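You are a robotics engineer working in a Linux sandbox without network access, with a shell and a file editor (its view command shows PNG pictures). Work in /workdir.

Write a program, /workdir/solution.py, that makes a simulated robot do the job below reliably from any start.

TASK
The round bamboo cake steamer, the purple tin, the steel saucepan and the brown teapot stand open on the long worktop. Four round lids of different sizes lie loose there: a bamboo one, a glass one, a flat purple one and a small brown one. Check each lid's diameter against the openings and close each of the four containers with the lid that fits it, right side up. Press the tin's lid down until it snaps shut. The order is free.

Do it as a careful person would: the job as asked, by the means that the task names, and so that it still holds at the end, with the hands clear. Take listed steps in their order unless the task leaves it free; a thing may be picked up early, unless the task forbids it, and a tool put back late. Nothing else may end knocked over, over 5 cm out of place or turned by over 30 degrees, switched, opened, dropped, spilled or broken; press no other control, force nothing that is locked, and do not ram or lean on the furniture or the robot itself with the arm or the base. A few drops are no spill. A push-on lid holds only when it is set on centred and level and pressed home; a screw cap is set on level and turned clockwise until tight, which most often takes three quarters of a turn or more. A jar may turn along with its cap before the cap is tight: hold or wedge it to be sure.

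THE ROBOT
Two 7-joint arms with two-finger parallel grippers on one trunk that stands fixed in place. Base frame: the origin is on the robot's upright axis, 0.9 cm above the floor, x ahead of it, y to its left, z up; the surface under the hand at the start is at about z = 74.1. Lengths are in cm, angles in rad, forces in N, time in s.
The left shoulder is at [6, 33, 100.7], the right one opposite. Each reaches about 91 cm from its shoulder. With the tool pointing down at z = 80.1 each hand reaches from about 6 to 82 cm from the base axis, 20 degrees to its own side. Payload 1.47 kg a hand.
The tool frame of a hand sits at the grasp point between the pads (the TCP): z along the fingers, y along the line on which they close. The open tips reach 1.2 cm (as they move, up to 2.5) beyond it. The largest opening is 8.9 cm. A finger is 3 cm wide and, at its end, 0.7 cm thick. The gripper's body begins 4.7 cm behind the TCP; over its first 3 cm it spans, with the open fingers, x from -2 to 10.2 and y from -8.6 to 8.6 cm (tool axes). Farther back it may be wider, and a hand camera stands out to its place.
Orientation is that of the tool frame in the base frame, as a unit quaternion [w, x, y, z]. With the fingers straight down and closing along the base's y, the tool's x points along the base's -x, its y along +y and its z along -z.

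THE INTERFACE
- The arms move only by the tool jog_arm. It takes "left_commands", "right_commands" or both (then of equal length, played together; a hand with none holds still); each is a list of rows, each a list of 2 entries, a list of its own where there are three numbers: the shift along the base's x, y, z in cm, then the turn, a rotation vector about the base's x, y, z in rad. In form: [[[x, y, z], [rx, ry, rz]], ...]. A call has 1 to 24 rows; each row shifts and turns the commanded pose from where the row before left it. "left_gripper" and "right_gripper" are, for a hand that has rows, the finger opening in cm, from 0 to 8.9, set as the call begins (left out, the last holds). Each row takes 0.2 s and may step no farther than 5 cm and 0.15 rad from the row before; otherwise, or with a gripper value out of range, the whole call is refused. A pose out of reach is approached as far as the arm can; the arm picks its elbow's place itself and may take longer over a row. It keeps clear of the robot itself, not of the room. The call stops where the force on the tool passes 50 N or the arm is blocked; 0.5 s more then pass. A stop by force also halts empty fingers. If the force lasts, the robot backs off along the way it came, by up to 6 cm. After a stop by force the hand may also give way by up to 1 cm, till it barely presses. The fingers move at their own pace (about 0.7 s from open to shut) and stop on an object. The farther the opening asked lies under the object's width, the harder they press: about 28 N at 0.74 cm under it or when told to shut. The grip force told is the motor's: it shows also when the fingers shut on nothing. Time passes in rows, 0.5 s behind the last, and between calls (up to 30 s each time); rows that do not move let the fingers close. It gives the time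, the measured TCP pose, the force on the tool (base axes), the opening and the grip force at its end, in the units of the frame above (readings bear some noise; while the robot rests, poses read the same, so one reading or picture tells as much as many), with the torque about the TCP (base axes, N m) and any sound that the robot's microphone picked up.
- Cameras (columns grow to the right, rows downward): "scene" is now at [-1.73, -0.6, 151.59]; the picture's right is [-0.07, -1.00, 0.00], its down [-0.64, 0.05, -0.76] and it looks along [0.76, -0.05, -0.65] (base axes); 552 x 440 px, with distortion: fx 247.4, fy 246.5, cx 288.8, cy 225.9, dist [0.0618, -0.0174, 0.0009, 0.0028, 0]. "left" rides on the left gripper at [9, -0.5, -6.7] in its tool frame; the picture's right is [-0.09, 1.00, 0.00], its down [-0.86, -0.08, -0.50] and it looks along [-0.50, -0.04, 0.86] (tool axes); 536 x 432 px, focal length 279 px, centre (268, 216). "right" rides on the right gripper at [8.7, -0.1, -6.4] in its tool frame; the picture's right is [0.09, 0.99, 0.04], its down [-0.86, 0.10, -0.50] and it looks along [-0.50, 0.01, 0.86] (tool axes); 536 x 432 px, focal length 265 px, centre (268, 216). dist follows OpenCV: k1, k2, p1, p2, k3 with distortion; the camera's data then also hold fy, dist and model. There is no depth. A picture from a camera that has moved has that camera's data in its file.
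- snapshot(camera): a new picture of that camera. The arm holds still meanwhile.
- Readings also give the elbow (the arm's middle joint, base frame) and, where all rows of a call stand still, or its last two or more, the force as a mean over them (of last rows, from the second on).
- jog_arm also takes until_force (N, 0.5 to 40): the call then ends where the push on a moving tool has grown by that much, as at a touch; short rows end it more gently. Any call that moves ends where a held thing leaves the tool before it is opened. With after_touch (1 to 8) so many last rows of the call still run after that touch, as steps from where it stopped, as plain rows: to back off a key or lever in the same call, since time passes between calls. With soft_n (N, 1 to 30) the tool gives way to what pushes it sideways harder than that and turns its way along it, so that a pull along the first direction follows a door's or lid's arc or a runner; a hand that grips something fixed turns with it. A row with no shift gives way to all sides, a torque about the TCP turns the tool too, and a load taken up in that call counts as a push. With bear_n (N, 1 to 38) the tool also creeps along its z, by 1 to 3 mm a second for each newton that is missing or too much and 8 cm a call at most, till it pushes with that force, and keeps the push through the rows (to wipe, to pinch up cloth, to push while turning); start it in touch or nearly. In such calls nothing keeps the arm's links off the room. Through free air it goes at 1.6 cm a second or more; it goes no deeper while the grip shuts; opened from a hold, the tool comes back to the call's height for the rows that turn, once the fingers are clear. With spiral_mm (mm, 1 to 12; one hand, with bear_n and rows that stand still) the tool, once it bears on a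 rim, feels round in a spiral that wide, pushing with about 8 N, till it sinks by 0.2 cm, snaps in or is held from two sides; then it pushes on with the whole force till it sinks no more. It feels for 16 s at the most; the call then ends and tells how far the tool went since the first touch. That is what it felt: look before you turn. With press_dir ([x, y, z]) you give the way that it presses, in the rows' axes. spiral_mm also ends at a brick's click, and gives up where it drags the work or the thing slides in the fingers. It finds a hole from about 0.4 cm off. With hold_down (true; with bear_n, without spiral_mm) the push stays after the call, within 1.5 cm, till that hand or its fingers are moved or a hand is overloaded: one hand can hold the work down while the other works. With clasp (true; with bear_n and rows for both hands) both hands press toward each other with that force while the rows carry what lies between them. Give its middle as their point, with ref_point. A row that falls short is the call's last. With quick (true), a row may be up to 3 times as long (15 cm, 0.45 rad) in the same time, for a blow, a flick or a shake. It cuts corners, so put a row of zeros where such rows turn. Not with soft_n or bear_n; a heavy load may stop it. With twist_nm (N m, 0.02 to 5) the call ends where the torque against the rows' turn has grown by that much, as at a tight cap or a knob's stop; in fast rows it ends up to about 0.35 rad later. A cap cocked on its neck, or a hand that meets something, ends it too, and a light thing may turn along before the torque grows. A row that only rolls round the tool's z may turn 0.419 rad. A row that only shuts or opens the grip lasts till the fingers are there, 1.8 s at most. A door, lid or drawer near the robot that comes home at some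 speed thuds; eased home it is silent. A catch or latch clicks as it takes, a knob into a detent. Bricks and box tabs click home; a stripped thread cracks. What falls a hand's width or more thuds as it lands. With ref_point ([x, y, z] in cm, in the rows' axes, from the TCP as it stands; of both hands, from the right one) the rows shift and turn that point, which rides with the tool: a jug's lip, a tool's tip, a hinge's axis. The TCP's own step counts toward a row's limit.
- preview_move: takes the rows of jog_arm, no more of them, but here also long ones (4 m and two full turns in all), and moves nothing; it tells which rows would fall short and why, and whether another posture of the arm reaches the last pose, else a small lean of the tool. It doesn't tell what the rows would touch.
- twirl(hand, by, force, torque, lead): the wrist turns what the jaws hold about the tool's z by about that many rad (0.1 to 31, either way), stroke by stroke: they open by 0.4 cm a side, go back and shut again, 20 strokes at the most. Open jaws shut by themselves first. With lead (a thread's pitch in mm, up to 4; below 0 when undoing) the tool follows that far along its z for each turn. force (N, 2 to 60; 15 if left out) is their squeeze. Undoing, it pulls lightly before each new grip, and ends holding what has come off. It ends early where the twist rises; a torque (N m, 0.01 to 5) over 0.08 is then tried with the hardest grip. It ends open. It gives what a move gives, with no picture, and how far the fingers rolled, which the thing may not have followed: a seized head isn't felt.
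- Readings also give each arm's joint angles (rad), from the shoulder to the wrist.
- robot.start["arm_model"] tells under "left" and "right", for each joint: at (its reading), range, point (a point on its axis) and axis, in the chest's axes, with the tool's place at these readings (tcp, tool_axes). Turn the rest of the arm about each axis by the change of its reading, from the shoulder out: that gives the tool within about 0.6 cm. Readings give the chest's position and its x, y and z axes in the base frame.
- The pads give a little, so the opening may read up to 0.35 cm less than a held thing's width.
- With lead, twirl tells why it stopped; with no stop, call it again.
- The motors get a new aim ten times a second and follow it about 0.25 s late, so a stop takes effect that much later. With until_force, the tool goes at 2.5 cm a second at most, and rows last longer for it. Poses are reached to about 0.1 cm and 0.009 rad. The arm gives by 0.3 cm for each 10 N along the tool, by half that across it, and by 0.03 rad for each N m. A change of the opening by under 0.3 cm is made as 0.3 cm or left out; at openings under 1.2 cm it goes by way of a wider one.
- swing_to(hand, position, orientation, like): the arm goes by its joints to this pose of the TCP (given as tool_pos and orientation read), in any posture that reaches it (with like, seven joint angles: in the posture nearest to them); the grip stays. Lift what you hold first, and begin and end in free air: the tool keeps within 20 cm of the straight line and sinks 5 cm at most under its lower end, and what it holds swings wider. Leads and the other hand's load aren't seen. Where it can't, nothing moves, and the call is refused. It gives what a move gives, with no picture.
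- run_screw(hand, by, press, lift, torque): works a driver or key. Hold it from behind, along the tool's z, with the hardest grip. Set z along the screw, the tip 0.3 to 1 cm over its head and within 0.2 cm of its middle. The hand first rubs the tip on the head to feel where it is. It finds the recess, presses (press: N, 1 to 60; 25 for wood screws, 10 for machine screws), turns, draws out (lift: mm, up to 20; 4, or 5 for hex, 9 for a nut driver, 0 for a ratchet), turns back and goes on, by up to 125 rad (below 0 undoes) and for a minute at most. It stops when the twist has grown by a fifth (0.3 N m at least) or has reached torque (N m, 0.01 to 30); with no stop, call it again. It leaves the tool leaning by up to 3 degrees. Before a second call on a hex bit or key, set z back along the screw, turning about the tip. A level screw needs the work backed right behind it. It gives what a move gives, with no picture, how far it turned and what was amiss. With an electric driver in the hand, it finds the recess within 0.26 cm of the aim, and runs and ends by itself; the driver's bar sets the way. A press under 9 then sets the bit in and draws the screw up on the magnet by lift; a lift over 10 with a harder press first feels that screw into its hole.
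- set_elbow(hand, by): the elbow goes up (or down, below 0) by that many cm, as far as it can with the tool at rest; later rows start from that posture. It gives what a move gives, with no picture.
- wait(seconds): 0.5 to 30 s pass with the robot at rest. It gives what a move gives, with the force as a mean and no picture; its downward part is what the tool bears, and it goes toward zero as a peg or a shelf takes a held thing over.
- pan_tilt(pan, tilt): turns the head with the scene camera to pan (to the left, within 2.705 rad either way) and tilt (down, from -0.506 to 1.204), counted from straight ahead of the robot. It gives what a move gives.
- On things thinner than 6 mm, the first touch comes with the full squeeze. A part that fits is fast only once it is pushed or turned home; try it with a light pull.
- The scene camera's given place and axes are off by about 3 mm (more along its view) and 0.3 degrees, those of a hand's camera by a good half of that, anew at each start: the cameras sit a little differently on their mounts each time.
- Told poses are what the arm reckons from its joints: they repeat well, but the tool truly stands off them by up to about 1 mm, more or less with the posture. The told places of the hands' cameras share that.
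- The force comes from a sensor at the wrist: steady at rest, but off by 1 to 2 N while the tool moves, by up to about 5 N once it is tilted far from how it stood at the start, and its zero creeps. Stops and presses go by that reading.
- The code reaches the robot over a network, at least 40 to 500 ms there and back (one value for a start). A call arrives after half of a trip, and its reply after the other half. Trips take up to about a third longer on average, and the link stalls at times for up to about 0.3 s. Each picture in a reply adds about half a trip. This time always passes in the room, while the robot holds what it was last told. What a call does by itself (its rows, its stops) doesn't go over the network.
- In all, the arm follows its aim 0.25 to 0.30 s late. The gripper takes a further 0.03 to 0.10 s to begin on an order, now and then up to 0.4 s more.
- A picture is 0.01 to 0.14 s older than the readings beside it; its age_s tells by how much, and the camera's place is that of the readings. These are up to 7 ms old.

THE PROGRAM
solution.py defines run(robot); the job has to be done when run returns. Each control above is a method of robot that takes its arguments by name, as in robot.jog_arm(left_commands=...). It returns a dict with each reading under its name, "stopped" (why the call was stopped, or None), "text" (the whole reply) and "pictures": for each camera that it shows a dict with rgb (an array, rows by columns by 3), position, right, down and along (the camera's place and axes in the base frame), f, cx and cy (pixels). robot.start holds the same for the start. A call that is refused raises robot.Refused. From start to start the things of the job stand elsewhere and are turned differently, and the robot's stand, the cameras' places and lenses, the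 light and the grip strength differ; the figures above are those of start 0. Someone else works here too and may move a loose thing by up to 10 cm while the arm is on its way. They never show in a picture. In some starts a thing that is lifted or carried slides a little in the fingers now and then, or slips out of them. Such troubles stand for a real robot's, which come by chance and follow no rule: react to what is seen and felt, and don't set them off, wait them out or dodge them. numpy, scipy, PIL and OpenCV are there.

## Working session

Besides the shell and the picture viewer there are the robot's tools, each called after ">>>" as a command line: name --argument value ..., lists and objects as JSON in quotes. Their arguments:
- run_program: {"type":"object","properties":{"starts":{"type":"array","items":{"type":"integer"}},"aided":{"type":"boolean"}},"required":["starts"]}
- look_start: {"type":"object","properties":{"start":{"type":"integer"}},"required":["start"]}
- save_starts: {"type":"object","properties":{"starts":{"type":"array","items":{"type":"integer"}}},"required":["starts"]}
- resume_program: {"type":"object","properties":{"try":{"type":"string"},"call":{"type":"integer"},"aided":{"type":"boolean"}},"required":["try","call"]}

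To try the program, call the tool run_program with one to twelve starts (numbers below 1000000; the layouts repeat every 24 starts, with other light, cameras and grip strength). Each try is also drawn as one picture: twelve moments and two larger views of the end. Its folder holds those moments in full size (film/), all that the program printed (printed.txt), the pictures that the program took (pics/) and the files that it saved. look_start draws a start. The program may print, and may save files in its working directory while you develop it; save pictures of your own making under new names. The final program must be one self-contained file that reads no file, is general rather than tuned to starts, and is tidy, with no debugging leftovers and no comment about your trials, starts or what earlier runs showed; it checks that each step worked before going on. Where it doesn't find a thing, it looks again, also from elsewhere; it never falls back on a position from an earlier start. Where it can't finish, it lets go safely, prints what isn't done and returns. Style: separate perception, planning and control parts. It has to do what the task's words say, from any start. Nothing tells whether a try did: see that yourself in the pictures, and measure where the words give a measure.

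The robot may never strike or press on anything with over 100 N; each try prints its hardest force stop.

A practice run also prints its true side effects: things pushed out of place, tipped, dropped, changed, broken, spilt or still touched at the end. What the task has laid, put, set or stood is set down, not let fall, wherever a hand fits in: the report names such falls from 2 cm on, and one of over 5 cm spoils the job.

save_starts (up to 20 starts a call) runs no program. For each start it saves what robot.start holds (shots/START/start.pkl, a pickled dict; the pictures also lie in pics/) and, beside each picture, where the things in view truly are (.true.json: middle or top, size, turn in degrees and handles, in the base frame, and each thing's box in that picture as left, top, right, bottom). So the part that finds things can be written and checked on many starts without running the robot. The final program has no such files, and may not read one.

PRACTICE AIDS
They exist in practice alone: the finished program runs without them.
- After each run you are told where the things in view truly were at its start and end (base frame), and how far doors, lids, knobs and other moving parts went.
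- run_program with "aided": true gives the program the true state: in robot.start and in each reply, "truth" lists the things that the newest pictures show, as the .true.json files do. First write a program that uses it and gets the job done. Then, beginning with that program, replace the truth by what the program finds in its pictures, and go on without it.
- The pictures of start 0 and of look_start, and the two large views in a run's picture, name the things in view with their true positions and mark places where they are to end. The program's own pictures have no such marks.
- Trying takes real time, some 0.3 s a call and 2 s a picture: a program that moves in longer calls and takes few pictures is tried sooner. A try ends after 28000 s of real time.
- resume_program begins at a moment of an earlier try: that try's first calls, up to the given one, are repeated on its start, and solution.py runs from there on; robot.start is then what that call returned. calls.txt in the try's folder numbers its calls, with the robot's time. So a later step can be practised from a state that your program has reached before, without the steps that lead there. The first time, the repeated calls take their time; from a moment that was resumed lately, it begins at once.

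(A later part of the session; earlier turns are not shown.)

```bash
cd /workdir && cat src/50_control.py
```

```text
# ------------------------------------------------------------------ control

MAX_ROWS = 24
NO_TURN = [0.0, 0.0, 0.0]
STILL = [[0.0, 0.0, 0.0], NO_TURN]
TOUCH = 3.0
SET_DOWN = 4.0
BUMP = 6.0
CLASP_FORCE = 10.0
HARDEST_PRESS = 37.0


class FellShort(StepFailed):
    """An arm could not follow its rows."""


class Arms:
    """Moves the hands, takes pictures and keeps the robot's latest readings."""

    def __init__(self, robot):
        self.robot = robot
        self.state = robot.start
        self.model = robot.start["arm_model"]
        self.snap_heard = False

    def pose(self, hand):
        return Pose.from_reading(self.state[hand + "_tool_pos"], self.state[hand + "_orientation"])

    def opening(self, hand):
        return self.state[hand + "_grip_width"]

    def force(self, hand):
        return np.array(self.state[hand + "_force"], float)

    def view(self, camera):
        view = View(camera, self.robot.snapshot(camera=camera)["pictures"][camera])
        for hand in HANDS:
            balls = hand_balls(self.opening(hand))
            view.hide_balls(self.pose(hand).to_base(balls[:, :3]), balls[:, 3])
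            view.hide_balls(*arm_balls(hand, self.model[hand], self.state[hand + "_joint angles"]))
        return view

    def _call(self, control, **arguments):
        """Make one call. Tell whether an asked-for touch ended it; any other stop is a failure."""
        try:
            self.state = getattr(self.robot, control)(**arguments)
        except self.robot.Refused as refusal:
            raise StepFailed(f"a move was refused: {refusal}") from refusal
        self.snap_heard |= any(sound in str(self.state.get("heard")) for sound in ("snap", "click"))
        stopped = self.state["stopped"]
        if stopped and "as was asked" not in stopped:
            raise StepFailed(stopped)
        if not stopped and "out of reach" in self.state["text"]:
            raise FellShort("a pose was out of reach")
        return bool(stopped)

    def jog(self, rows, opening=None, **options):
        """Play each hand's rows, and tell whether a touch ended them."""
        for first in range(0, len(next(iter(rows.values()))), MAX_ROWS):
            arguments = {hand + "_commands": rows[hand][first:first + MAX_ROWS] for hand in rows}
            if opening is not None:
                arguments.update({hand + "_gripper": float(opening) for hand in rows})
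            if self._call("jog_arm", **arguments, **options):
                return True
        return False

    def move(self, goals, stride=4.5, swing=0.14, **options):
        """Take each hand along a straight line to its pose, easing in and out."""
        starts = {hand: self.pose(hand) for hand in goals}
        strides = 0.0
        for hand, goal in goals.items():
            start = starts[hand]
            turn = abs(goal.yaw - start.yaw) + np.hypot(goal.tilt - start.tilt, goal.roll - start.roll)
            strides = max(strides, np.linalg.norm(goal.position - start.position) / stride, turn / swing)
        steps = np.array([0.5, *np.ones(max(int(np.ceil(strides)) - 1, 0)), 0.5])
        shares = np.concatenate([[0.0], np.cumsum(steps) / steps.sum()])
        rows = {}
        for hand, goal in goals.items():
            path = [starts[hand].toward(goal, share) for share in shares]
            rows[hand] = [[(b.position - a.position).tolist(),
                           Rotation.from_matrix(b.axes @ a.axes.T).as_rotvec().tolist()]
                          for a, b in zip(path, path[1:])]
        return self.jog(rows, **options)

    def shift(self, shifts, stride=4.5, **options):
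        """Shift each hand without turning it."""
        rows = max(int(np.ceil(max(map(np.linalg.norm, shifts.values())) / stride)), 1)
        return self.jog({hand: [[(shift / rows).tolist(), NO_TURN]] * rows for hand, shift in shifts.items()},
                        **options)

    def set_opening(self, hand, opening):
        self.jog({hand: [STILL] * 4}, opening)

    def rise(self, hands, z):
        """Lift those of the hands that are under this height straight up to it."""
        goals = {hand: within_reach(hand, self.pose(hand).at_height(z))
                 for hand in hands if self.pose(hand).position[2] < z - 0.5}
        for _ in range(3 if goals else 0):
            with suppress(FellShort):
                self.move(goals, stride=3.0)
                return
        if any(self.pose(hand).position[2] < z - 3.0 for hand in goals):
            raise FellShort("a hand cannot be lifted clear")

    def travel(self, goals, z, opening=None):
        """Take the hands to their poses by way of this height, feeling their way down from it."""
        self.rise(goals, z)
        high = {hand: within_reach(hand, goal.at_height(max(goal.position[2], z))) for hand, goal in goals.items()}
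        try:
            self.move(high, opening=opening)
        except FellShort:
            for hand, pose in high.items():
                self.swing(hand, pose)
        if any(goal.position[2] < z - 0.3 for goal in goals.values()):
            self.descend(goals)

    def descend(self, goals):
        if self.move(goals, stride=1.0, until_force=BUMP):
            raise StepFailed("the hand met something on its way down")

    def swing(self, hand, pose):
        """In free air, go to the pose in the posture that has the elbow on top."""
        ahead = bearing(hand, pose.position)
        like = np.array([-SIDE[hand] * ahead, 0.0, 0.0, 2.0, 0.0, 0.8, SIDE[hand] * (pose.yaw - ahead)])
        self._call("swing_to", hand=hand, position=pose.position.tolist(), like=like.tolist(),
                   orientation=np.roll(Rotation.from_matrix(pose.axes).as_quat(), 1).tolist())

    def unwind(self, hand):
        """Undo the twist that the upper arm gathers over many moves, where that can be done."""
        if abs(self.state[hand + "_joint angles"][2]) > 0.25:
            with suppress(StepFailed):
                self.swing(hand, self.pose(hand))

    def face_worktop(self):
        """Aim the head, and roll both wrists, each the way that its joint allows, till the cameras lead."""
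        self._call("pan_tilt", pan=0.0, tilt=0.78)
        turns = {hand: SIDE[hand] * ((np.pi / 2 - SIDE[hand] * self.pose(hand).yaw) % (2 * np.pi) - np.pi / 2)
                 for hand in HANDS}
        rows = max(int(np.ceil(max(map(abs, turns.values())) / 0.145)), 1)
        self.jog({hand: [[STILL[0], [0.0, 0.0, turn / rows]]] * rows for hand, turn in turns.items()})

    def press_till_snap(self, hand):
        """From just above a lid, press harder step by step, giving way sideways, till it snaps."""
        idle = self.force(hand)
        if not self.shift({hand: -3.0 * UP}, 0.25, until_force=TOUCH):
            raise StepFailed("the finger tips did not meet the lid")
        pressed = np.zeros(3)
        while not self.snap_heard and pressed[2] > -6.0 and (push := self.force(hand) - idle)[2] < HARDEST_PRESS:
            step = 0.02 * level(push) - (0.4 if push[2] < 28.0 else 0.2) * UP
            self.jog({hand: [[step.tolist(), NO_TURN], STILL, STILL]})
            pressed += step
        self.shift({hand: UP - pressed}, 0.5)


class Hold:
    """A lid in the hands: where it is in them, and how it is moved."""

    def __init__(self, arms, grasp, lid):
        self.arms, self.grasp, self.hands = arms, grasp, grasp.hands
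        self.origin = lid
        self.lifted = False
        self.note(lid)

    def note(self, lid):
        """Take this as the lid's present place."""
        self._lid = lid
        self._in_hands = {hand: self.arms.pose(hand).to_tool(lid.centre) for hand in self.hands}

    @property
    def lid(self):
        places = [self.arms.pose(hand).to_base(point) for hand, point in self._in_hands.items()]
        return replace(self._lid, centre=np.mean(places, axis=0)) if self.lifted else self._lid

    def carry_to(self, foot, stride=3.0, turn=0.0, **options):
        """Take the lid to this place, and tell whether a touch ended the move."""
        self.lifted = True
        self.grasp = self.grasp.turned(turn)
        return self._carry(self.lid.standing_at(foot).centre, stride, turn, **options)

    def go_to(self, grasp, lid):
        """Go to a station of a route."""
        self.carry_to(lid.foot, turn=grasp.yaw - self.grasp.yaw)


class Pinch(Hold):
    """One hand holds a lid by its knob or loop."""

    def is_held(self):
        return self.arms.opening(self.hands[0]) > self.lid.kind.handle.width / 2

    def take(self, _on_worktop):
        arms, (hand,), lid = self.arms, self.hands, self.origin
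        goals = self.grasp.poses(lid)
        if arms.move(goals, stride=0.25, until_force=TOUCH):
            if arms.pose(hand).position[2] > goals[hand].position[2] + 1.4:
                raise StepFailed("the fingers came down on the handle")
            arms.shift({hand: 0.1 * UP})
        arms.set_opening(hand, 0.0)
        if abs(arms.opening(hand) - lid.scale * lid.kind.handle.width) > 0.45:
            raise StepFailed("the fingers did not close on the handle")
        self.note(lid)

    def _carry(self, centre, stride, turn, **options):
        (hand,) = self.hands
        pose = self.arms.pose(hand)
        goal = replace(pose, yaw=pose.yaw + turn).placing(self._in_hands[hand], centre)
        return self.arms.move({hand: goal}, stride, swing=0.1, **options)

    def straighten(self):
        """Turn the hand about the lid's centre till the lid is level."""
        (hand,), lid = self.hands, self.lid
        if lid.skew:
            turn = Rotation.from_rotvec(np.cross(level(lid.lean), UP)).as_matrix()
            pose = Pose.from_axes(lid.centre, turn @ self.arms.pose(hand).axes)
            self.arms.move({hand: pose.placing(self._in_hands[hand], lid.centre)}, swing=0.05)
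            self._lid = replace(lid, lean=(0.0, 0.0))

    def let_go(self):
        self.arms.set_opening(self.hands[0], self.lid.kind.opening)


class Clasp(Hold):
    """The tips of both shut hands press a flat lid between them."""

    def _span(self):
        return self.arms.pose("left").position - self.arms.pose("right").position

    def _spread(self, by):
        self.arms.shift({hand: SIDE[hand] * by * heading(self.grasp.yaw + np.pi / 2) for hand in HANDS}, 0.3)

    def _press(self, shift, rows, **options):
        row = [(shift / rows).tolist(), NO_TURN]
        touched = self.arms.jog({hand: [row] * rows for hand in HANDS}, clasp=True, bear_n=CLASP_FORCE,
                                ref_point=(self._span() / 2).tolist(), **options)
        if not self.is_held():
            raise StepFailed("the lid is not between the hands")
        return touched

    def is_held(self):
        return np.linalg.norm(self._span()) > 2 * self.lid.radius + 1.0

    def take(self, on_worktop):
        self.arms.descend(self.grasp.poses(self.origin, 1.4 if on_worktop else 0.7))
        for hand in HANDS if on_worktop else ():
            if not self.arms.shift({hand: -2.0 * UP}, 0.15, until_force=TOUCH):
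                raise StepFailed("the finger tips did not meet the worktop")
            self.arms.shift({hand: 0.25 * UP})
        if abs(self._span()[2]) > 0.6:
            raise StepFailed("a hand came down on the lid")
        self._spread(0.3 - CLASP_GAP)
        self._press(np.zeros(3), 6)
        self.note(self.origin)

    def _carry(self, centre, stride, _turn, **options):
        for _ in range(4):
            with suppress(FellShort):
                rest = centre - self.lid.centre
                return self._press(rest, int(np.linalg.norm(rest) / min(stride, 0.8)) + 1, **options)
        raise FellShort("the arms cannot carry the lid there")

    def straighten(self):
        if self.lid.skew > 0.45:
            raise StepFailed("the lid has tilted between the hands")

    def let_go(self):
        self._spread(1.5)
```

```bash
cd /workdir && cat src/60_job.py src/debug.py build.sh lg.sh
```

```text
# ------------------------------------------------------------------ the job

ATTEMPTS = 10


class Job:
    """Closes the containers one by one, checking each step and trying again where one fails."""

    def __init__(self, robot):
        self.arms = Arms(robot)
        self.worktop = Worktop()
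        self.overview = None        # the head's view at the last survey
        self.doubted_places = []
        self.hold = None
        self.resting_places = {}    # where each lid last lay on the worktop
        self.covered = set()        # containers into whose seat the lid was felt to go
        self.closed = set()

    @property
    def travel_z(self):
        return self.worktop.middle[2] + TRAVEL_HEIGHT

    def obstacles(self, lid):
        return cylinders(self.worktop.others(lid.kind))

    def travel(self, goals, opening=WIDE_OPEN):
        """Take these hands to their poses, and any other hand out of the way."""
        for hand in HANDS:
            if hand not in goals and np.linalg.norm(self.arms.pose(hand).position - PARKED[hand].position) > 2.0:
                self.arms.travel({hand: PARKED[hand]}, self.travel_z)
                self.arms.unwind(hand)
        self.arms.travel(goals, self.travel_z, opening)

    def travel_over(self, grasp, lid):
        self.travel({hand: pose.at_height(self.travel_z) for hand, pose in grasp.poses(lid).items()}, lid.kind.opening)

    def survey(self):
        """Look for all things, from one place after another till none is missing. Tell which are."""
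        earlier, missing = [], LIDS + CONTAINERS
        for lookout in LOOKOUTS:
            self.travel(lookout)
            for hand in HANDS:
                self.arms.unwind(hand)
            *views, self.overview = (self.arms.view(camera) for camera in (*HANDS, "scene"))
            if earlier or self.worktop.things:
                missing = self.worktop.search([*earlier, *views, self.overview])
            if not missing:
                break
            earlier = views
        self.covered -= set(self.worktop.uncovered())
        self.closed &= self.covered
        return missing

    def view_past_lid(self, camera):
        view = self.arms.view(camera)
        if self.hold:
            view.hide_thing(self.hold.lid)
        return view

    def expect_unmoved(self, kinds=LIDS + CONTAINERS):
        """Fail if such a thing seems to have moved, unless it has seemed so before and then stood where it was."""
        for kind in self.worktop.moved(self.overview, self.view_past_lid("scene")):
            place = self.worktop[kind].centre
            if kind in kinds and all(level_distance(place, doubted) > 1.0 for doubted in self.doubted_places):
                self.doubted_places.append(place)
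                raise StepFailed(f"the {kind.name} seems to have been moved")

    def look_at(self, thing, hands, views):
        """Add the hands' views to the earlier ones, and tell how they all show the thing."""
        self.expect_unmoved()
        fresh, lean = [self.arms.view(hand) for hand in hands], self.worktop.looseness(thing.kind)
        seen = find(thing, fresh, NEARBY, lean=lean, cover=0.3)
        if not seen or level_distance(seen.centre, thing.centre) > (0.6 if views else 2.0):
            raise StepFailed(f"the {thing.kind.name} is not where it was seen")
        views += fresh
        return find(seen, views, size=0.005, lean=lean, cover=0.3) or seen

    def measure_rim(self, grasp, lid, container):
        """Measure the container from where the lid will be set down, so that the camera's own error drops out."""
        grasp, views = grasp.turned_to(container), []
        self.travel_over(grasp, lid.seated_on(container))
        container = self.look_at(container, grasp.hands, views)
        self.arms.descend(grasp.poses(lid.seated_on(container), LIFT))
        return self.look_at(container, grasp.hands, views)

    def approach(self, grasp, lid):
        """Come down to just above the lid in stages, measuring it better at each."""
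        views = []
        if lid.kind.handle:
            self.travel_over(grasp, lid)
            lid = with_turn(self.look_at(lid, grasp.hands, views), views)
        self.arms.descend(grasp.aligned(lid).poses(lid, 7.0))
        lid = with_turn(self.look_at(lid, grasp.hands, views), views)
        grasp = grasp.aligned(lid)
        if grasp.room(lid, self.obstacles(lid)) < -0.3:
            raise StepFailed("there is no room for the hand")
        self.arms.descend(grasp.poses(lid, 3.0))
        return grasp, self.look_at(lid, grasp.hands, views)

    def check_hold(self):
        """Feel and look how the lid sits in the hands, and level it. Tell whether it showed."""
        hold = self.hold
        if not hold.is_held():
            raise StepFailed("the lid has slipped out")
        lid = find_held(hold.lid, [self.arms.view(hand) for hand in hold.hands])
        if lid:
            hold.note(lid)
            hold.straighten()
        return lid is not None

    def pick_up(self, grasp, lid):
        """Take the lid, draw it out from under anything that overhangs it, and lift it a little."""
        grasp, lid = self.approach(grasp, lid)
        on_worktop = not self.worktop.beneath(lid.kind)
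        self.overview.hide_thing(lid)
        self.hold = hold = (Pinch if lid.kind.handle else Clasp)(self.arms, grasp, lid)
        hold.take(on_worktop)
        self.expect_unmoved()
        hold.carry_to(lid.foot + 0.8 * UP, 0.6)
        if on_worktop:
            aside = way_out(lid, self.obstacles(lid))
            self.resting_places[lid.kind] = lid = lid.shifted(aside)
            if aside.any():
                hold.carry_to(lid.foot + min(0.8 + 0.3 * np.linalg.norm(aside), 1.8) * UP, 1.0)
        hold.carry_to(lid.foot + LIFT * UP, 0.6)
        if not self.check_hold():
            raise StepFailed("the lid does not hang properly in the fingers")

    def set_into_seat(self, container):
        """Lower the lid till it is felt to rest at the depth of its seat, trying beside that place if it rides high."""
        hold = self.hold
        seat = hold.lid.seated_on(container).foot
        for nudge in NUDGES:
            self.expect_unmoved([container.kind])
            self.check_hold()
            hold.carry_to(seat + nudge + 1.5 * UP, 0.7)
            hold.carry_to(seat + nudge + 1.3 * UP, 0.2)
            touched = hold.carry_to(seat + nudge - 0.9 * UP, 0.2, until_force=SET_DOWN)
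            if touched and hold.lid.foot[2] < seat[2] + 0.35:
                self.expect_unmoved([container.kind])
                return
            hold.carry_to(seat + LIFT * UP, 0.6)
        raise StepFailed("the lid does not go into its seat")

    def let_go(self):
        hold, self.hold = self.hold, None
        self.worktop.note_release(hold.lid)
        hold.let_go()

    def put_on(self, lid, container):
        grasp = choose_grasp(lid, container, self.obstacles(lid))
        container = self.measure_rim(grasp, lid, container)
        self.worktop.note(container)
        if not lid.kind.handle:
            _, (_, ramp_top), _ = route(grasp, lid, container, self.obstacles(lid))
            self.arms.descend(grasp.poses(ramp_top))
            self.expect_unmoved()
        self.pick_up(grasp, lid)
        self.arms.snap_heard = False
        start, ramp_top, end = route(self.hold.grasp, self.resting_places[lid.kind], container, self.obstacles(lid))
        self.hold.go_to(*start)
        self.hold.go_to(*ramp_top)
        self.check_hold()
        self.expect_unmoved()
        self.hold.go_to(*end)
        if self.hold.carry_to(lid.seated_on(container).foot + LIFT * UP, 1.0, until_force=BUMP):
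            raise StepFailed("the lid met something above its seat")
        self.set_into_seat(container)
        self.let_go()
        self.covered.add(container.kind)

    def follow_moves(self):
        """With a lid in the hands, look for what has left its place. Tell whether all of that was found."""
        views = [self.view_past_lid(camera) for camera in (*HANDS, "scene")]
        return all([self.worktop.search_for(kind, views) for kind in self.worktop.moved(self.overview, views[-1])])

    def set_down(self):
        """Lower the held lid till something bears it."""
        foot = level(self.hold.lid.foot) + (self.worktop.middle[2] - 0.7) * UP
        self.hold.carry_to(foot, 0.3, until_force=TOUCH)

    def carry_back(self):
        """Take the held lid back over the nearest free place to where it lay."""
        hold = self.hold
        rest = self.resting_places[hold.lid.kind]
        if not self.follow_moves():
            for place in (hold.lid.foot, rest.foot):
                hold.carry_to(level(place) + (self.obstacles(rest)[:, 3].max() + HEADROOM) * UP)
            self.follow_moves()
        obstacles = self.obstacles(rest)
        for station in reversed(route(*free_place(hold.grasp, rest, obstacles), hold.lid, obstacles)):
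            hold.go_to(*station)

    def take_off(self, lid):
        """Lay a lid that has not come to rest properly on a container back on the worktop."""
        grasp = choose_grasp(lid, self.resting_places[lid.kind], self.obstacles(lid))
        self.travel_over(grasp, lid)
        self.pick_up(grasp, lid)
        self.carry_back()
        self.set_down()
        self.let_go()

    def is_seated(self, lid, container):
        """Look closely whether the lid lies level in its seat."""
        hand, views = nearer_hand(lid), []
        for pose in inspection_poses(hand, lid):
            self.travel({hand: pose.at_height(max(pose.position[2], self.travel_z))})
            views.append(self.arms.view(hand))
        seen = find(lid, views, NEARBY, lean=ASKEW)
        if not seen:
            raise StepFailed("the lid does not show on its container")
        self.worktop.follow(seen)
        return seen.skew < 0.27 and seen.foot[2] < lid.seated_on(container).foot[2] + 0.6

    def press_shut(self, lid):
        """Press on the lid's middle, and tell whether it has been heard to snap."""
        hand = nearer_hand(lid)
        pose = reaching(hand, lid.centre + 5.0 * UP, 10 * DEG)
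        self.travel({hand: pose}, opening=0.0)
        seen = find(lid, [self.arms.view(hand)])
        if not seen or level_distance(seen.centre, lid.centre) > 0.8:
            raise StepFailed("the lid is not where it was seen")
        self.arms.descend({hand: pose.placing(lowest_tip(0.0), seen.centre + 1.5 * UP)})
        self.arms.press_till_snap(hand)
        return self.arms.snap_heard

    def close(self, kind, missing):
        """Make one attempt at closing this container."""
        worktop = self.worktop
        lid = match_lids(worktop.among(LIDS), worktop.among(CONTAINERS)).get(kind)
        if not lid or (kind not in self.covered and {kind, lid.kind} & set(missing)):
            raise StepFailed("it or a lid that fits it is not to be seen")
        if kind not in self.covered and worktop.beneath(lid.kind):
            self.take_off(lid)
            return
        if kind not in self.covered:
            self.put_on(lid, worktop[kind])
        seated = self.is_seated(worktop[lid.kind], worktop[kind])
        if lid.kind.snaps:
            seated = self.arms.snap_heard or (seated and self.press_shut(worktop[lid.kind]))
        if not seated:
            self.covered.remove(kind)
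            raise StepFailed("the lid is not home in its seat")
        self.closed.add(kind)
        print(f"The {kind.name} ({2 * worktop[kind].radius:.1f} cm) is closed "
              f"with the {lid.kind.name} ({2 * lid.radius:.1f} cm).")

    def recover(self):
        """Set a lid that is still in the hands down, let go and lift the hands clear."""
        for step in (self.carry_back, self.set_down) if self.hold and self.hold.lifted else ():
            with suppress(StepFailed):
                if self.hold.is_held():
                    step()
        with suppress(StepFailed):
            if self.hold:
                self.let_go()
        with suppress(StepFailed):
            self.arms.rise(HANDS, self.travel_z)

    def do(self):
        self.arms.face_worktop()
        attempts = Counter()
        while True:
            missing = self.survey()
            pending = [kind for kind in CONTAINERS if kind not in self.closed and attempts[kind] < ATTEMPTS]
            if not pending:
                return
            kind = min(pending, key=lambda each: attempts[each] // 3)
            attempts[kind] += 1
            try:
                self.close(kind, missing)
            except StepFailed as failure:
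                print(f"Closing the {kind.name}, attempt {attempts[kind]}: {failure}.")
                self.recover()


def run(robot):
    job = Job(robot)
    try:
        job.do()
    except StepFailed as failure:
        print(f"Stopped: {failure}.")
        job.recover()
    still_open = [kind.name for kind in CONTAINERS if kind not in job.closed]
    print(f"Not done: closing the {', the '.join(still_open)}." if still_open else "All four containers are closed.")


# ---- development wrapper (not part of the final program)
import pickle, traceback, inspect, time, builtins
np.set_printoptions(precision=2,suppress=True,linewidth=200)
_LOG=open('log.txt','w'); _T={}; _META=[]; _S={'t':0,'arms':None}
def log(*a): builtins.print('%6.1f'%_S['t'],*a,file=_LOG,flush=True)
def print(*a):
    log('PRINT',*a)
    if not a[0].startswith('The '): builtins.print(*a)
_NAME={BAMBOO_LID:'steamer lid',STEAMER:'bamboo steamer',GLASS_LID:'saucepan lid',SAUCEPAN:'saucepan',BROWN_LID:'teapot lid',TEAPOT:'teapot',PURPLE_LID:'tin lid',TIN:'purple milk powder tin'}
class _N(dict):
    def __missing__(s,k): return next(v for a,v in s.items() if a.name==k.name)
_NAME=_N(_NAME)
def _C(k):
    n=_NAME[k]
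    if n not in _T: return np.zeros(3)
    t=_T[n]; c=np.array(t['centre'],float); c[2]=(t['foot_top_z'][0]+t['foot_top_z'][1]+t['centre'][2])/3-t['size'][2]/2 if t['tilt']==0 else t['centre'][2]-t['size'][2]/2
    if n=='saucepan':
        d=level(np.array(t['handles'][0])-c); c=c-8.38*d/np.linalg.norm(d)
    if n=='teapot': c=c+0.4*heading(t['yaw']*DEG)
    return c
def _who(d=2):
    return '<'.join([f.function for f in inspect.stack(0)[d:d+7] if f.function in Job.__dict__ or f.function in('take',)][:2])
class _R:
    def __init__(s,r): s.r=r; s.start=r.start; s.Refused=r.Refused
    def __getattr__(s,n):
        def f(**k):
            try: r=getattr(s.r,n)(**k)
            except s.Refused as e: log('!! REFUSED',n,e); raise
            if n=='snapshot':
                held=_S['job'].hold and _NAME[_S['job'].hold.lid.kind]
                for t in r.get('truth',[]):
                    o=_T.get(t['name'])
                    if o and t['name']!=held and np.linalg.norm(np.array(o['centre'])-t['centre'])>0.25: log('MOVED',t['name'],o['centre'],t['centre'],'tilt',t['tilt'],'yaw',o['yaw'],t['yaw'],_who())
                    _T[t['name']]=t
                _META.append(dict(cam=k['camera'],tag=_who(),truth=dict(_T),held=held and (held,_S['job'].hold.lid.centre.tolist()),state={a:v for a,v in _S['job'].arms.state.items() if a not in('pictures','truth')}))
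                return {a:v for a,v in r.items() if a!='truth'}
            _S['t']=r['time_s']
            if r.get('heard') or (r['stopped'] and 'as was asked' not in r['stopped']) or 'leant' in r['text'] or 'out of reach' in r['text']: log('!!',n,r.get('heard'),r['stopped'],[l for l in r['text'].split('\n') if 'leant' in l or 'reach' in l],_who())
            for h in HANDS:
                if h+'_commands' in k or k.get('hand')==h:
                    p=Pose.from_reading(r[h+'_tool_pos'],r[h+'_orientation'])
                    log('    .',n[:5],h[0],p.position,'ytr',np.round(np.array([p.yaw,p.tilt,p.roll])/DEG,1),'F',np.array(r[h+'_force']),'w',r[h+'_grip_width'],'q',np.array(r[h+'_joint angles']).round(1),'e',np.array(r[h+'_elbow']).round(),'TOUCH' if r['stopped'] else '',_who())
            return r
        return f
_find=find
def find(guess,views,*a,**k):
    t0=time.process_time(); f=_find(guess,views,*a,**k); w=_who()
    log('  find',guess.kind.name,''.join(v.camera[0] for v in views),'#%d'%(len(_META)-1),w,*(['NONE',guess.foot,_C(guess.kind)] if not f else ['d',f.centre-guess.centre,'err',f.foot-_C(f.kind),'s %.3f sup %.2f cov %.2f lean %.1f'%(f.scale,f.support,f.cover,np.hypot(*f.lean)/DEG),'tt',_T.get(_NAME[f.kind],{}).get('tilt')]),'%.1fs'%(time.process_time()-t0))
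    return f
_change=change_at
def change_at(t,a,b):
    c=_change(t,a,b)
    if c>0.25: log('  CHANGE',t.kind.name,'#%d'%(len(_META)-1),'%.2f'%c,'off %.1f'%level_distance(t.centre,_C(t.kind)))
    return c
_choose=choose_grasp
def choose_grasp(l,c,o):
    g=_choose(l,c,o); log('GRASP',l.kind.name,l.foot,g.hands,round(g.yaw/DEG),round(g.tilt/DEG),'room %.1f'%g.room(l,o),'out',way_out(l,o)); return g
_carry=Hold.carry_to
def carry_to(s,foot,*a,**k):
    r=_carry(s,foot,*a,**k)
    if k.get('until_force')==SET_DOWN: log('SEAT',s.lid.kind.name,r,'believed',s.lid.foot-foot-0.9*UP,'true',_C(s.lid.kind)-_C(CONTAINERS[(BAMBOO_LID,GLASS_LID,BROWN_LID,PURPLE_LID).index(s.lid.kind)]))
    return r
Hold.carry_to=carry_to
_seated=Job.is_seated
def is_seated(s,l,c):
    r=_seated(s,l,c); l=s.worktop[l.kind]
    log('CHECK',l.kind.name,r,'lean %.1f'%(np.hypot(*l.lean)/DEG),'dz %.2f'%(l.foot[2]-l.seated_on(c).foot[2]),'true',_C(l.kind)-_C(c.kind),_T.get(_NAME[l.kind],{}).get('tilt'))
    return r
Job.is_seated=is_seated
_init=Job.__init__
def __init__(s,r): _init(s,r); _S['job']=s
Job.__init__=__init__
_run=run
def run(robot):
    _S['rng']=np.random.default_rng(int(robot.start['pictures']['left']['f']*10))
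    try: _run(_R(robot))
    except Exception: log(traceback.format_exc()); builtins.print('CRASH',traceback.format_exc()[-300:])
    finally: pickle.dump(_META,open('meta.pkl','wb')); _LOG.close()
#!/bin/sh
cd /workdir/src; cat [1-6]0_*.py "$@" > ../solution.py; cd /tmp; python -c "exec(open('/workdir/solution.py').read())" && wc -l /workdir/solution.py
#!/bin/sh
for r in "$@"; do echo "=== $r"; grep -E 'MOVED|!!|SEAT|CHANGE|CHECK|PRINT [^T]|Trace|Error' runs/$r/log.txt | grep -v 'snap None' | cut -c1-${W:-170}; done
```

```bash
cd /workdir && cat src/30_perception.py
```

```text
# ------------------------------------------------------------------ perception

FAINTEST_EDGE = 0.008   # the change of colour in a pixel, where white is 1
MOUNT_ERROR = {"left": 0.2, "right": 0.2, "scene": 0.7}    # how far off a camera may see a place
EDGE_ERROR = 2.0        # pixels; generous, since the errors of neighbouring edge points go together
LEAST_SUPPORT = 0.45
LOOP_TOP = 5.05
WORKTOP_MIDDLE = np.array([60.0, 0.0, 75.0])    # roughly: where the first search is centred
ANYWHERE = 70.0
NEARBY = 13.0           # somewhat farther than someone else moves a thing
MOST_CHANGE = 0.45      # shadows and reflections alter a thing's picture by less than this
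ASKEW = 0.05            # about how far a lid may lean in the fingers or on a rim


class View:
    """A picture, the camera that took it, and which parts of it are hidden by the robot."""

    def __init__(self, camera, picture):
        self.camera = camera
        self.position = np.array(picture["position"], float)
        self.axes = np.array([picture[axis] for axis in ("right", "down", "along")], float)
        self.focal = np.array([picture["f"], picture.get("fy", picture["f"])], float)
        self.middle = np.array([picture["cx"], picture["cy"]], float) - 0.5
        self.distortion = np.array(picture.get("dist", np.zeros(5)), float)
        rgb = np.asarray(picture["rgb"], np.float32)
        self.colours = cv2.GaussianBlur(rgb / max(np.percentile(rgb, 99), 1.0), (0, 0), 0.7).astype(np.float32)
        self.clear = np.ones(rgb.shape[:2], np.float32)

    def _bend(self, flat):
        """Apply the lens's distortion."""
        if not self.distortion.any():
            return flat
        k1, k2, p1, p2, k3 = self.distortion
        x, y = np.moveaxis(flat, -1, 0)
        r2 = np.minimum(x * x + y * y, 3.0)
        radial = 1 + r2 * (k1 + r2 * (k2 + r2 * k3))
        return np.stack([x * radial + 2 * p1 * x * y + p2 * (r2 + 2 * x * x),
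                         y * radial + 2 * p2 * x * y + p1 * (r2 + 2 * y * y)], -1)

    def project(self, points):
        local = (np.asarray(points) - self.position) @ self.axes.T
        return self._bend(local[..., :2] / np.maximum(local[..., 2:], 0.1)) * self.focal + self.middle

    def pixels_per_cm(self, point):
        return self.focal[0] / max(np.linalg.norm(point - self.position), 5.0)

    def facing(self, circle):
        """How squarely an upright wall along this circle faces the camera, from -1 to 1."""
        sights = self.position - circle
        return (sights[:, 0] * np.cos(AROUND) + sights[:, 1] * np.sin(AROUND)) / np.linalg.norm(sights, axis=1)

    def rays(self, pixels):
        """Unit vectors along which these pixels look."""
        flat = bent = (pixels - self.middle) / self.focal
        for _ in range(4):
            flat = flat + bent - self._bend(flat)
        rays = np.column_stack([flat, np.ones(len(flat))]) @ self.axes
        return rays / np.linalg.norm(rays, axis=1, keepdims=True)

    def on_level(self, rays, z):
        """Where these rays meet the level plane at this height."""
        return self.position + rays * (z - self.position[2]) / np.minimum(rays[:, 2:], -0.01)

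    def outline(self, points):
        return cv2.convexHull(np.clip(self.project(points), -1e4, 1e4).round().astype(np.int32))

    def hide_balls(self, centres, radii):
        rows, columns = self.clear.shape
        grid = np.mgrid[1.5:rows:4, 1.5:columns:4][::-1]
        offsets = centres - self.position
        tangents = np.sum(offsets ** 2, axis=1) - (radii + MOUNT_ERROR[self.camera]) ** 2
        outside = tangents > 0
        hit = self.rays(grid.reshape(2, -1).T) @ offsets[outside].T > np.sqrt(tangents[outside])
        free = ~hit.any(axis=1).reshape(grid.shape[1:])
        self.clear *= cv2.resize(free.astype(np.float32), (columns, rows))

    def hide_thing(self, thing):
        cv2.fillConvexPoly(self.clear, self.outline(thing.hull(0.35)), 0.0)

    def colours_at(self, pixels):
        return self._read(self.colours, pixels).reshape(*pixels.shape[:-1], 3)

    def shows(self, pixels):
        return self._read(self.clear, pixels).reshape(pixels.shape[:-1]) > 0.9

    @staticmethod
    def _read(layer, pixels):
        return cv2.remap(layer, pixels.reshape(len(pixels), -1, 2).astype(np.float32), None, cv2.INTER_LINEAR)

    @cached_property
    def gradients(self):
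        return [cv2.Scharr(self.colours, -1, *order, scale=1 / 32) for order in ((1, 0), (0, 1))]

    @cached_property
    def edges(self):
        """The rays through the pixels on edges, and the rays one pixel farther along each edge."""
        dx, dy = self.gradients
        grain = max(np.median(np.hypot(dx, dy).max(axis=2)), 0.003)
        thin = cv2.Canny(*((d / grain * 100).astype(np.int16) for d in (dx, dy)), 200, 350, L2gradient=True)
        rows, columns = np.nonzero((thin > 0) & (self.clear > 0.9))
        cos2, sin2 = (cv2.GaussianBlur(part.sum(axis=2), (0, 0), 1.5)[rows, columns]
                      for part in (dx * dx - dy * dy, 2 * dx * dy))
        across = np.arctan2(sin2, cos2) / 2
        pixels = np.column_stack([columns, rows])
        return self.rays(pixels), self.rays(pixels + np.column_stack([-np.sin(across), np.cos(across)]))


class Trace:
    """What one view shows along short spokes across one ring of a thing: the edge points near it."""

    def __init__(self, view, thing, ring, leeway):
        self.view, self.ring = view, ring
        self.pixels = self._pixels(thing)
        tangents = np.roll(self.pixels, -1, axis=0) - np.roll(self.pixels, 1, axis=0)
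        self.outward = tangents[:, ::-1] * [-1, 1] / (np.linalg.norm(tangents, axis=1, keepdims=True) + 1e-9)
        self.reach = max(leeway * view.pixels_per_cm(thing.centre), 2.0)
        self.steps = np.arange(-np.ceil(self.reach) - 3, np.ceil(self.reach) + 3.1, 0.5)
        spokes = self.pixels[:, None] + self.steps[:, None] * self.outward[:, None]
        self.in_view = view.shows(spokes[:, np.abs(self.steps) <= 2]).all(axis=1)
        if ring.walled:
            self.in_view &= view.facing(thing.circle(ring.radius, ring.height)) < 0.0
        colours = gaussian_filter1d(view.colours_at(spokes), 0.7, axis=0, mode="wrap")
        if ring.line:
            change = -8 * gaussian_filter1d(colours, 2.0, axis=1, order=2, mode="nearest", truncate=6)
        else:
            change = -2 * gaussian_filter1d(colours, 1.4, axis=1, order=1, mode="nearest")
        strength = change @ ring.tint if ring.tint else np.sqrt(np.mean(change ** 2, axis=2))
        self.strength = np.maximum(strength, 0) * view.shows(spokes)

    def _pixels(self, thing):
        return self.view.project(thing.circle(self.ring.radius, self.ring.height))

    def crossings(self, thing):
        """How far out, in pixels, this thing's ring would cross each spoke."""
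        return np.sum((self._pixels(thing) - self.pixels) * self.outward, axis=1)

    @cached_property
    def edge(self):
        """Which spokes cross an edge, and how far out."""
        before, here, after = self.strength[:, :-2], self.strength[:, 1:-1], self.strength[:, 2:]
        steps = self.steps[1:-1]
        peaks = here * ((here >= before) & (here > after) & (np.abs(steps) <= self.reach))
        best = (np.arange(len(peaks)), np.argmax(peaks * np.exp(-(steps / self.reach) ** 2), axis=1))
        between = (after[best] - before[best]) / np.maximum(2 * here[best] - before[best] - after[best], 1e-9)
        return self.in_view & (peaks[best] > FAINTEST_EDGE), steps[best[1]] + between / 4

    def misses(self, thing):
        found, places = self.edge
        return (self.crossings(thing) - places)[found]

    def hits(self, thing):
        found, places = self.edge
        return found & (np.abs(self.crossings(thing) - places) < 0.8)


def align(view, thing, leeway, growth):
    """The thing, shifted and sized within these limits so that its rings meet the most edges in the view."""
    grid = np.mgrid[-8:9, -8:9, -4:5].reshape(3, -1).T
    cell = leeway / 8

    def changed(cells):
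        return replace(thing, centre=thing.centre + cell * level(cells), scale=thing.scale + growth * cells[2] / 4)

    scores = -0.02 * np.sum(grid ** 2, axis=1)
    for ring in thing.kind.rings:
        trace = Trace(view, thing, ring, 1.5 * leeway + growth * thing.radius)
        edginess = gaussian_filter1d(trace.strength ** 2 / (trace.strength ** 2 + 9 * FAINTEST_EDGE ** 2),
                                     0.5 + cell * view.pixels_per_cm(thing.centre), axis=1)
        crossings = grid @ np.array([trace.crossings(changed(unit)) for unit in np.eye(3)])
        columns = np.clip(np.round(2 * (crossings - trace.steps[0])), 0, len(trace.steps) - 1).astype(int)
        scores += edginess[np.arange(len(edginess)), columns].sum(axis=1)
    return changed(grid[np.argmax(scores)])


def fit(guess, views, leeway=0.8, height=0.5, size=0.002, lean=0.0):
    """Fit a thing's rings to the views. Height, size and lean tell how unsure the guess is of these.

    Each camera may see the thing in a slightly different place; the result lies between them.
    """
    cameras = sorted({view.camera for view in views})
    mounts = np.repeat([MOUNT_ERROR[camera] for camera in cameras], 3) * (len(cameras) > 1)
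    spreads = np.array([5.0, 5.0, height, size, lean, lean, *mounts])
    unknowns = np.flatnonzero(spreads)

    def placed(state, camera=None):
        change = state * spreads
        shift = change[6:].reshape(-1, 3)[cameras.index(camera)] if camera else 0.0
        return replace(guess, centre=guess.centre + change[:3] + shift, scale=guess.scale + change[3],
                       lean=tuple(change[4:6]))

    def misses(state):
        things = {camera: placed(state, camera) for camera in cameras}
        return np.concatenate([trace.misses(things[trace.view.camera]) for trace in traces])

    state = np.zeros(len(spreads))
    expected = [align(view, guess, leeway, 2 * np.hypot(size, height / np.linalg.norm(guess.centre - view.position)))
                for view in views]
    widest = 0.15 + lean * guess.radius
    for share, tolerance in ((1.0, 2.0), (0.7, 1.2), (0.4, 0.8), (0.0, 0.6)):
        traces = [Trace(view, thing, ring, share * widest)
                  for view, thing in zip(views, expected) for ring in guess.kind.rings]
        for _ in range(2):
            miss = misses(state)
            slopes = np.column_stack([(misses(state + 1e-3 * unit) - miss) / 1e-3
                                      for unit in np.eye(len(state))[unknowns]])
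            step = np.zeros(len(unknowns))
            for slack in tolerance * np.array([4, 2, 1, 1]):
                weighted = slopes.T / (1 + ((miss + slopes @ step) / slack) ** 2) / EDGE_ERROR ** 2
                step = -np.linalg.solve(weighted @ slopes + np.eye(len(step)), weighted @ miss + state[unknowns])
            state[unknowns] += step
        expected = [placed(state, view.camera) for view in views]
    hits = np.array([trace.hits(placed(state, trace.view.camera)) for trace in traces])
    weights = np.array([trace.ring.radius for trace in traces])
    in_view = max(weights @ [trace.in_view.sum() for trace in traces], 1.0)
    return replace(placed(state), support=weights @ hits.sum(axis=1) / in_view, cover=hits.any(axis=0).mean())


def votes_for_centre(guess, views, bins):
    """How much edge curves round each cell near the guess as its first ring would."""
    votes = np.zeros((len(bins) - 1, len(bins) - 1))
    for view in views:
        rays, next_rays = view.edges
        points = view.on_level(rays, guess.centre[2])
        along = view.on_level(next_rays, guess.centre[2]) - points
        lengths = np.linalg.norm(along, axis=1) + 1e-9
        for side in (-1, 1):
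            offsets = points + side * guess.radius * np.cross(along, UP) / lengths[:, None] - guess.centre
            votes += np.histogram2d(offsets[:, 0], offsets[:, 1], bins, weights=np.minimum(lengths, 0.3))[0]
    return cv2.GaussianBlur(votes, (0, 0), 1.3) - cv2.GaussianBlur(votes, (0, 0), 4.0)


def likely_places(guess, views, distance, height, size):
    """The likeliest places for the thing within this distance of the guess."""
    bins = np.arange(-distance, distance + 0.1, 0.5)
    variants = [replace(guess.shifted(rise * UP), scale=guess.scale + growth)
                for rise in ((-height, 0, height) if height > 0.5 else (0,))
                for growth in ((-size, 0, size) if size > 0.01 else (0,))]
    votes = np.array([votes_for_centre(variant, views, bins) for variant in variants])
    most = votes.max(axis=0)
    peaks = np.argwhere((most > 0) & (most == cv2.dilate(most, np.ones((9, 9)))))
    peaks = peaks[np.argsort(-most[tuple(peaks.T)])[:5]]
    return [variants[np.argmax(votes[:, i, j])].shifted(level(bins[[i, j]] + 0.25)) for i, j in peaks]


def has_its_colour(thing, views):
    """False if the views show a colour there that the thing does not have."""
    paint = thing.kind.paint
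    circle = thing.circle(paint.radius, paint.height)
    colours = []
    for view in views:
        pixels = view.project(circle)
        colours.extend(view.colours_at(pixels)[view.shows(pixels) & (not paint.on_wall or view.facing(circle) > 0.2)])
    if len(colours) < 15:
        return True
    shades = cv2.cvtColor(np.array([colours]), cv2.COLOR_RGB2HSV)[0]
    least, most = np.transpose(paint.colour)
    return np.all((least <= shades) & (shades <= most), axis=1).mean() > 0.35


def find(guess, views, distance=0.0, height=0.4, size=0.002, lean=0.0, cover=0.4):
    """The thing as the views show it, at the guess or within this distance of it, or else None."""
    def confirmed(place):
        thing = fit(place, views, 0.8, height, size, lean)
        if (thing.support > LEAST_SUPPORT and thing.cover > cover and has_its_colour(thing, views)
                and abs(thing.foot[2] - guess.foot[2]) < 0.5 + 1.5 * height
                and abs(thing.scale - guess.scale) < 0.01 + 2 * size):
            return thing
        return None

    unmoved = confirmed(guess)
    if not distance or (unmoved and unmoved.support > 0.7):
        return unmoved
    things = [unmoved, *map(confirmed, likely_places(guess, views, distance, height, size))]
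    return max(filter(None, things), key=lambda thing: thing.support * thing.cover, default=None)


def find_held(lid, views):
    """The lid as it now sits in the fingers, where it may have slid and tilted, or else None."""
    bare = replace(lid, kind=replace(lid.kind, rings=tuple(ring for ring in lid.kind.rings if not ring.on_knob)))
    seen = find(bare, views, height=0.5, lean=ASKEW, cover=0.25)
    if not seen or seen.skew < 0.2:
        seen = find(bare, views, height=0.3, cover=0.25)
    return seen and replace(seen, kind=lid.kind)


def arms_turn(thing, views):
    """The heading in which a teapot's spout and handle stand out from it."""
    orange, seen = np.zeros((2, len(AROUND)))
    for view in views:
        for distance, _, bottom, top in thing.kind.arms:
            for height in np.linspace(bottom + 1, top - 1, 4):
                pixels = view.project(thing.circle(distance, height))
                red, _, blue = view.colours_at(pixels).T
                orange += view.shows(pixels) * np.clip((red - blue) / (red + blue + 0.05), 0.1, 0.3)
                seen += view.shows(pixels)
    both_ends = np.prod(((orange + 0.2) / (seen + 1)).reshape(2, -1), axis=0)
    return AROUND[np.argmax(gaussian_filter1d(both_ends, 1, mode="wrap")
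                            - gaussian_filter1d(both_ends, 6, mode="wrap"))]


def loop_turn(lid, view):
    """The heading of a lid's loop: the way along which the two edges of a plain strip run."""
    turns = np.arange(0, 180) * DEG
    along, across = np.mgrid[-1.7:1.71:0.1, -0.6:0.61:0.05]
    scores = []
    for turn in turns:
        strip = (along[..., None] * heading(turn) + across[..., None] * heading(turn + np.pi / 2)
                 + (LOOP_TOP - 0.15 * along[..., None] ** 2) * UP)
        light = view.colours_at(view.project(lid.foot + lid.scale * strip)) @ LIGHT
        edges = np.abs(np.diff(light, axis=1).mean(axis=0))
        roughness = np.abs(np.diff(light[:, 7:-7], axis=0)).mean()
        scores.append(np.sqrt(edges[:8].max() * edges[-8:].max()) - roughness)
    return turns[np.argmax(gaussian_filter1d(scores, 2.0, mode="wrap"))]


def change_at(thing, before, after):
    """The share of the thing's edges that have changed between two views from one place."""
    region = np.zeros_like(before.clear)
    cv2.fillConvexPoly(region, before.outline(thing.hull(1.0)), 1.0)
    in_view = region * cv2.erode(before.clear * after.clear, np.ones((3, 3))) > 0.9
    if in_view.sum() <= 0.15 * region.sum():
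        return 0.0
    edges, later_edges = (np.dstack(view.gradients)[in_view] / FAINTEST_EDGE for view in (before, after))
    old, new, difference = (np.sum(each ** 2, axis=1) for each in (edges, later_edges, edges - later_edges))
    return np.average(np.minimum(difference / (old + new + 6), 1), weights=np.clip(old, 1e-6, 100))


def with_turn(thing, views):
    """The thing with the heading of its loop or spout, if it has one, taken from the views."""
    if thing.kind.arms:
        return replace(thing, turn=arms_turn(thing, views))
    if thing.kind.handle and thing.kind.handle.is_loop:
        loop = thing.circle(2.0, LOOP_TOP)
        best = max(views, key=lambda view: view.shows(view.project(loop)).mean() ** 4 * view.pixels_per_cm(loop[0]))
        return replace(thing, turn=loop_turn(thing, best))
    return thing


class Worktop:
    """Keeps track of where the things are."""

    def __init__(self):
        self.things = {}
        self.middle = WORKTOP_MIDDLE

    def __getitem__(self, kind):
        return self.things[kind]

    def note(self, thing):
        self.things[thing.kind] = thing

    def among(self, kinds):
        return [self[kind] for kind in kinds if kind in self.things]

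    def others(self, kind):
        return [thing for thing in self.things.values() if thing.kind != kind]

    def beneath(self, kind):
        """The container on or over which this lid is, if any."""
        lid = self.things.get(kind)
        if kind in LIDS and lid and lid.foot[2] > self.middle[2] + 5.0:
            return next((container for container in self.among(CONTAINERS)
                         if level_distance(container.centre, lid.centre) < container.radius), None)
        return None

    def looseness(self, kind):
        """About how far this thing may lean."""
        return ASKEW if self.beneath(kind) else 0.0

    def uncovered(self):
        """All kinds of things but the containers whose rims lie under a lid."""
        covered = [container.kind for container in map(self.beneath, LIDS) if container]
        return [kind for kind in LIDS + CONTAINERS if kind not in covered]

    def follow(self, thing):
        """Note a thing's new place. A lid that has gone far at its height has gone with its container."""
        container, shift = self.beneath(thing.kind), thing.centre - self[thing.kind].centre
        if container and abs(shift[2]) < 1.5 and np.linalg.norm(shift) > 3.0:
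            self.note(container.shifted(level(shift)))
        self.note(thing)

    def note_release(self, lid):
        """Expect a lid that has left the hands on whatever was under it."""
        self.note(lid)
        container = self.beneath(lid.kind)
        z = lid.seated_on(container).foot[2] if container else self.middle[2]
        self.note(lid.standing_at(level(lid.foot) + z * UP))

    def search(self, views):
        """Look for everything all over the views, and tell which kinds were not found."""
        missing = [kind for kind in LIDS if not self.search_for(kind, views)]
        return missing + [kind for kind in CONTAINERS if kind in self.uncovered() and not self.search_for(kind, views)]

    def search_for(self, kind, views):
        if kind in self.things:
            thing = next(filter(None, self._searches(self[kind], views)), None)
            if thing:
                self.follow(with_turn(thing, views))
        else:
            guess = Thing(kind, np.zeros(3)).standing_at(self.middle)
            thing = find(guess, views, ANYWHERE, height=0.5 if len(self.things) > 2 else 1.2, size=0.04, cover=0.6)
            if thing:
                self.note(with_turn(thing, views))
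                feet = [other.foot[2] for other in self.things.values() if not self.beneath(other.kind)]
                self.middle = level(self.middle) + np.median(feet) * UP
        return thing is not None

    def _searches(self, known, views):
        """Look for a known thing near its last place, then all over the worktop, and for a lid on the containers."""
        yield find(known, views, NEARBY, lean=self.looseness(known.kind), cover=0.55)
        yield find(known.standing_at(self.middle), views, ANYWHERE, cover=0.55)
        for container in self.among(CONTAINERS) if known.kind in LIDS else ():
            if container.kind in self.uncovered() and not find(container, views, cover=0.55):
                yield find(known.seated_on(container), views, container.radius, height=0.6, lean=ASKEW, cover=0.55)

    def moved(self, before, now):
        """The kinds of things whose places look different in these two views from the head."""
        return [kind for kind, thing in self.things.items() if change_at(thing, before, now) > MOST_CHANGE]
```

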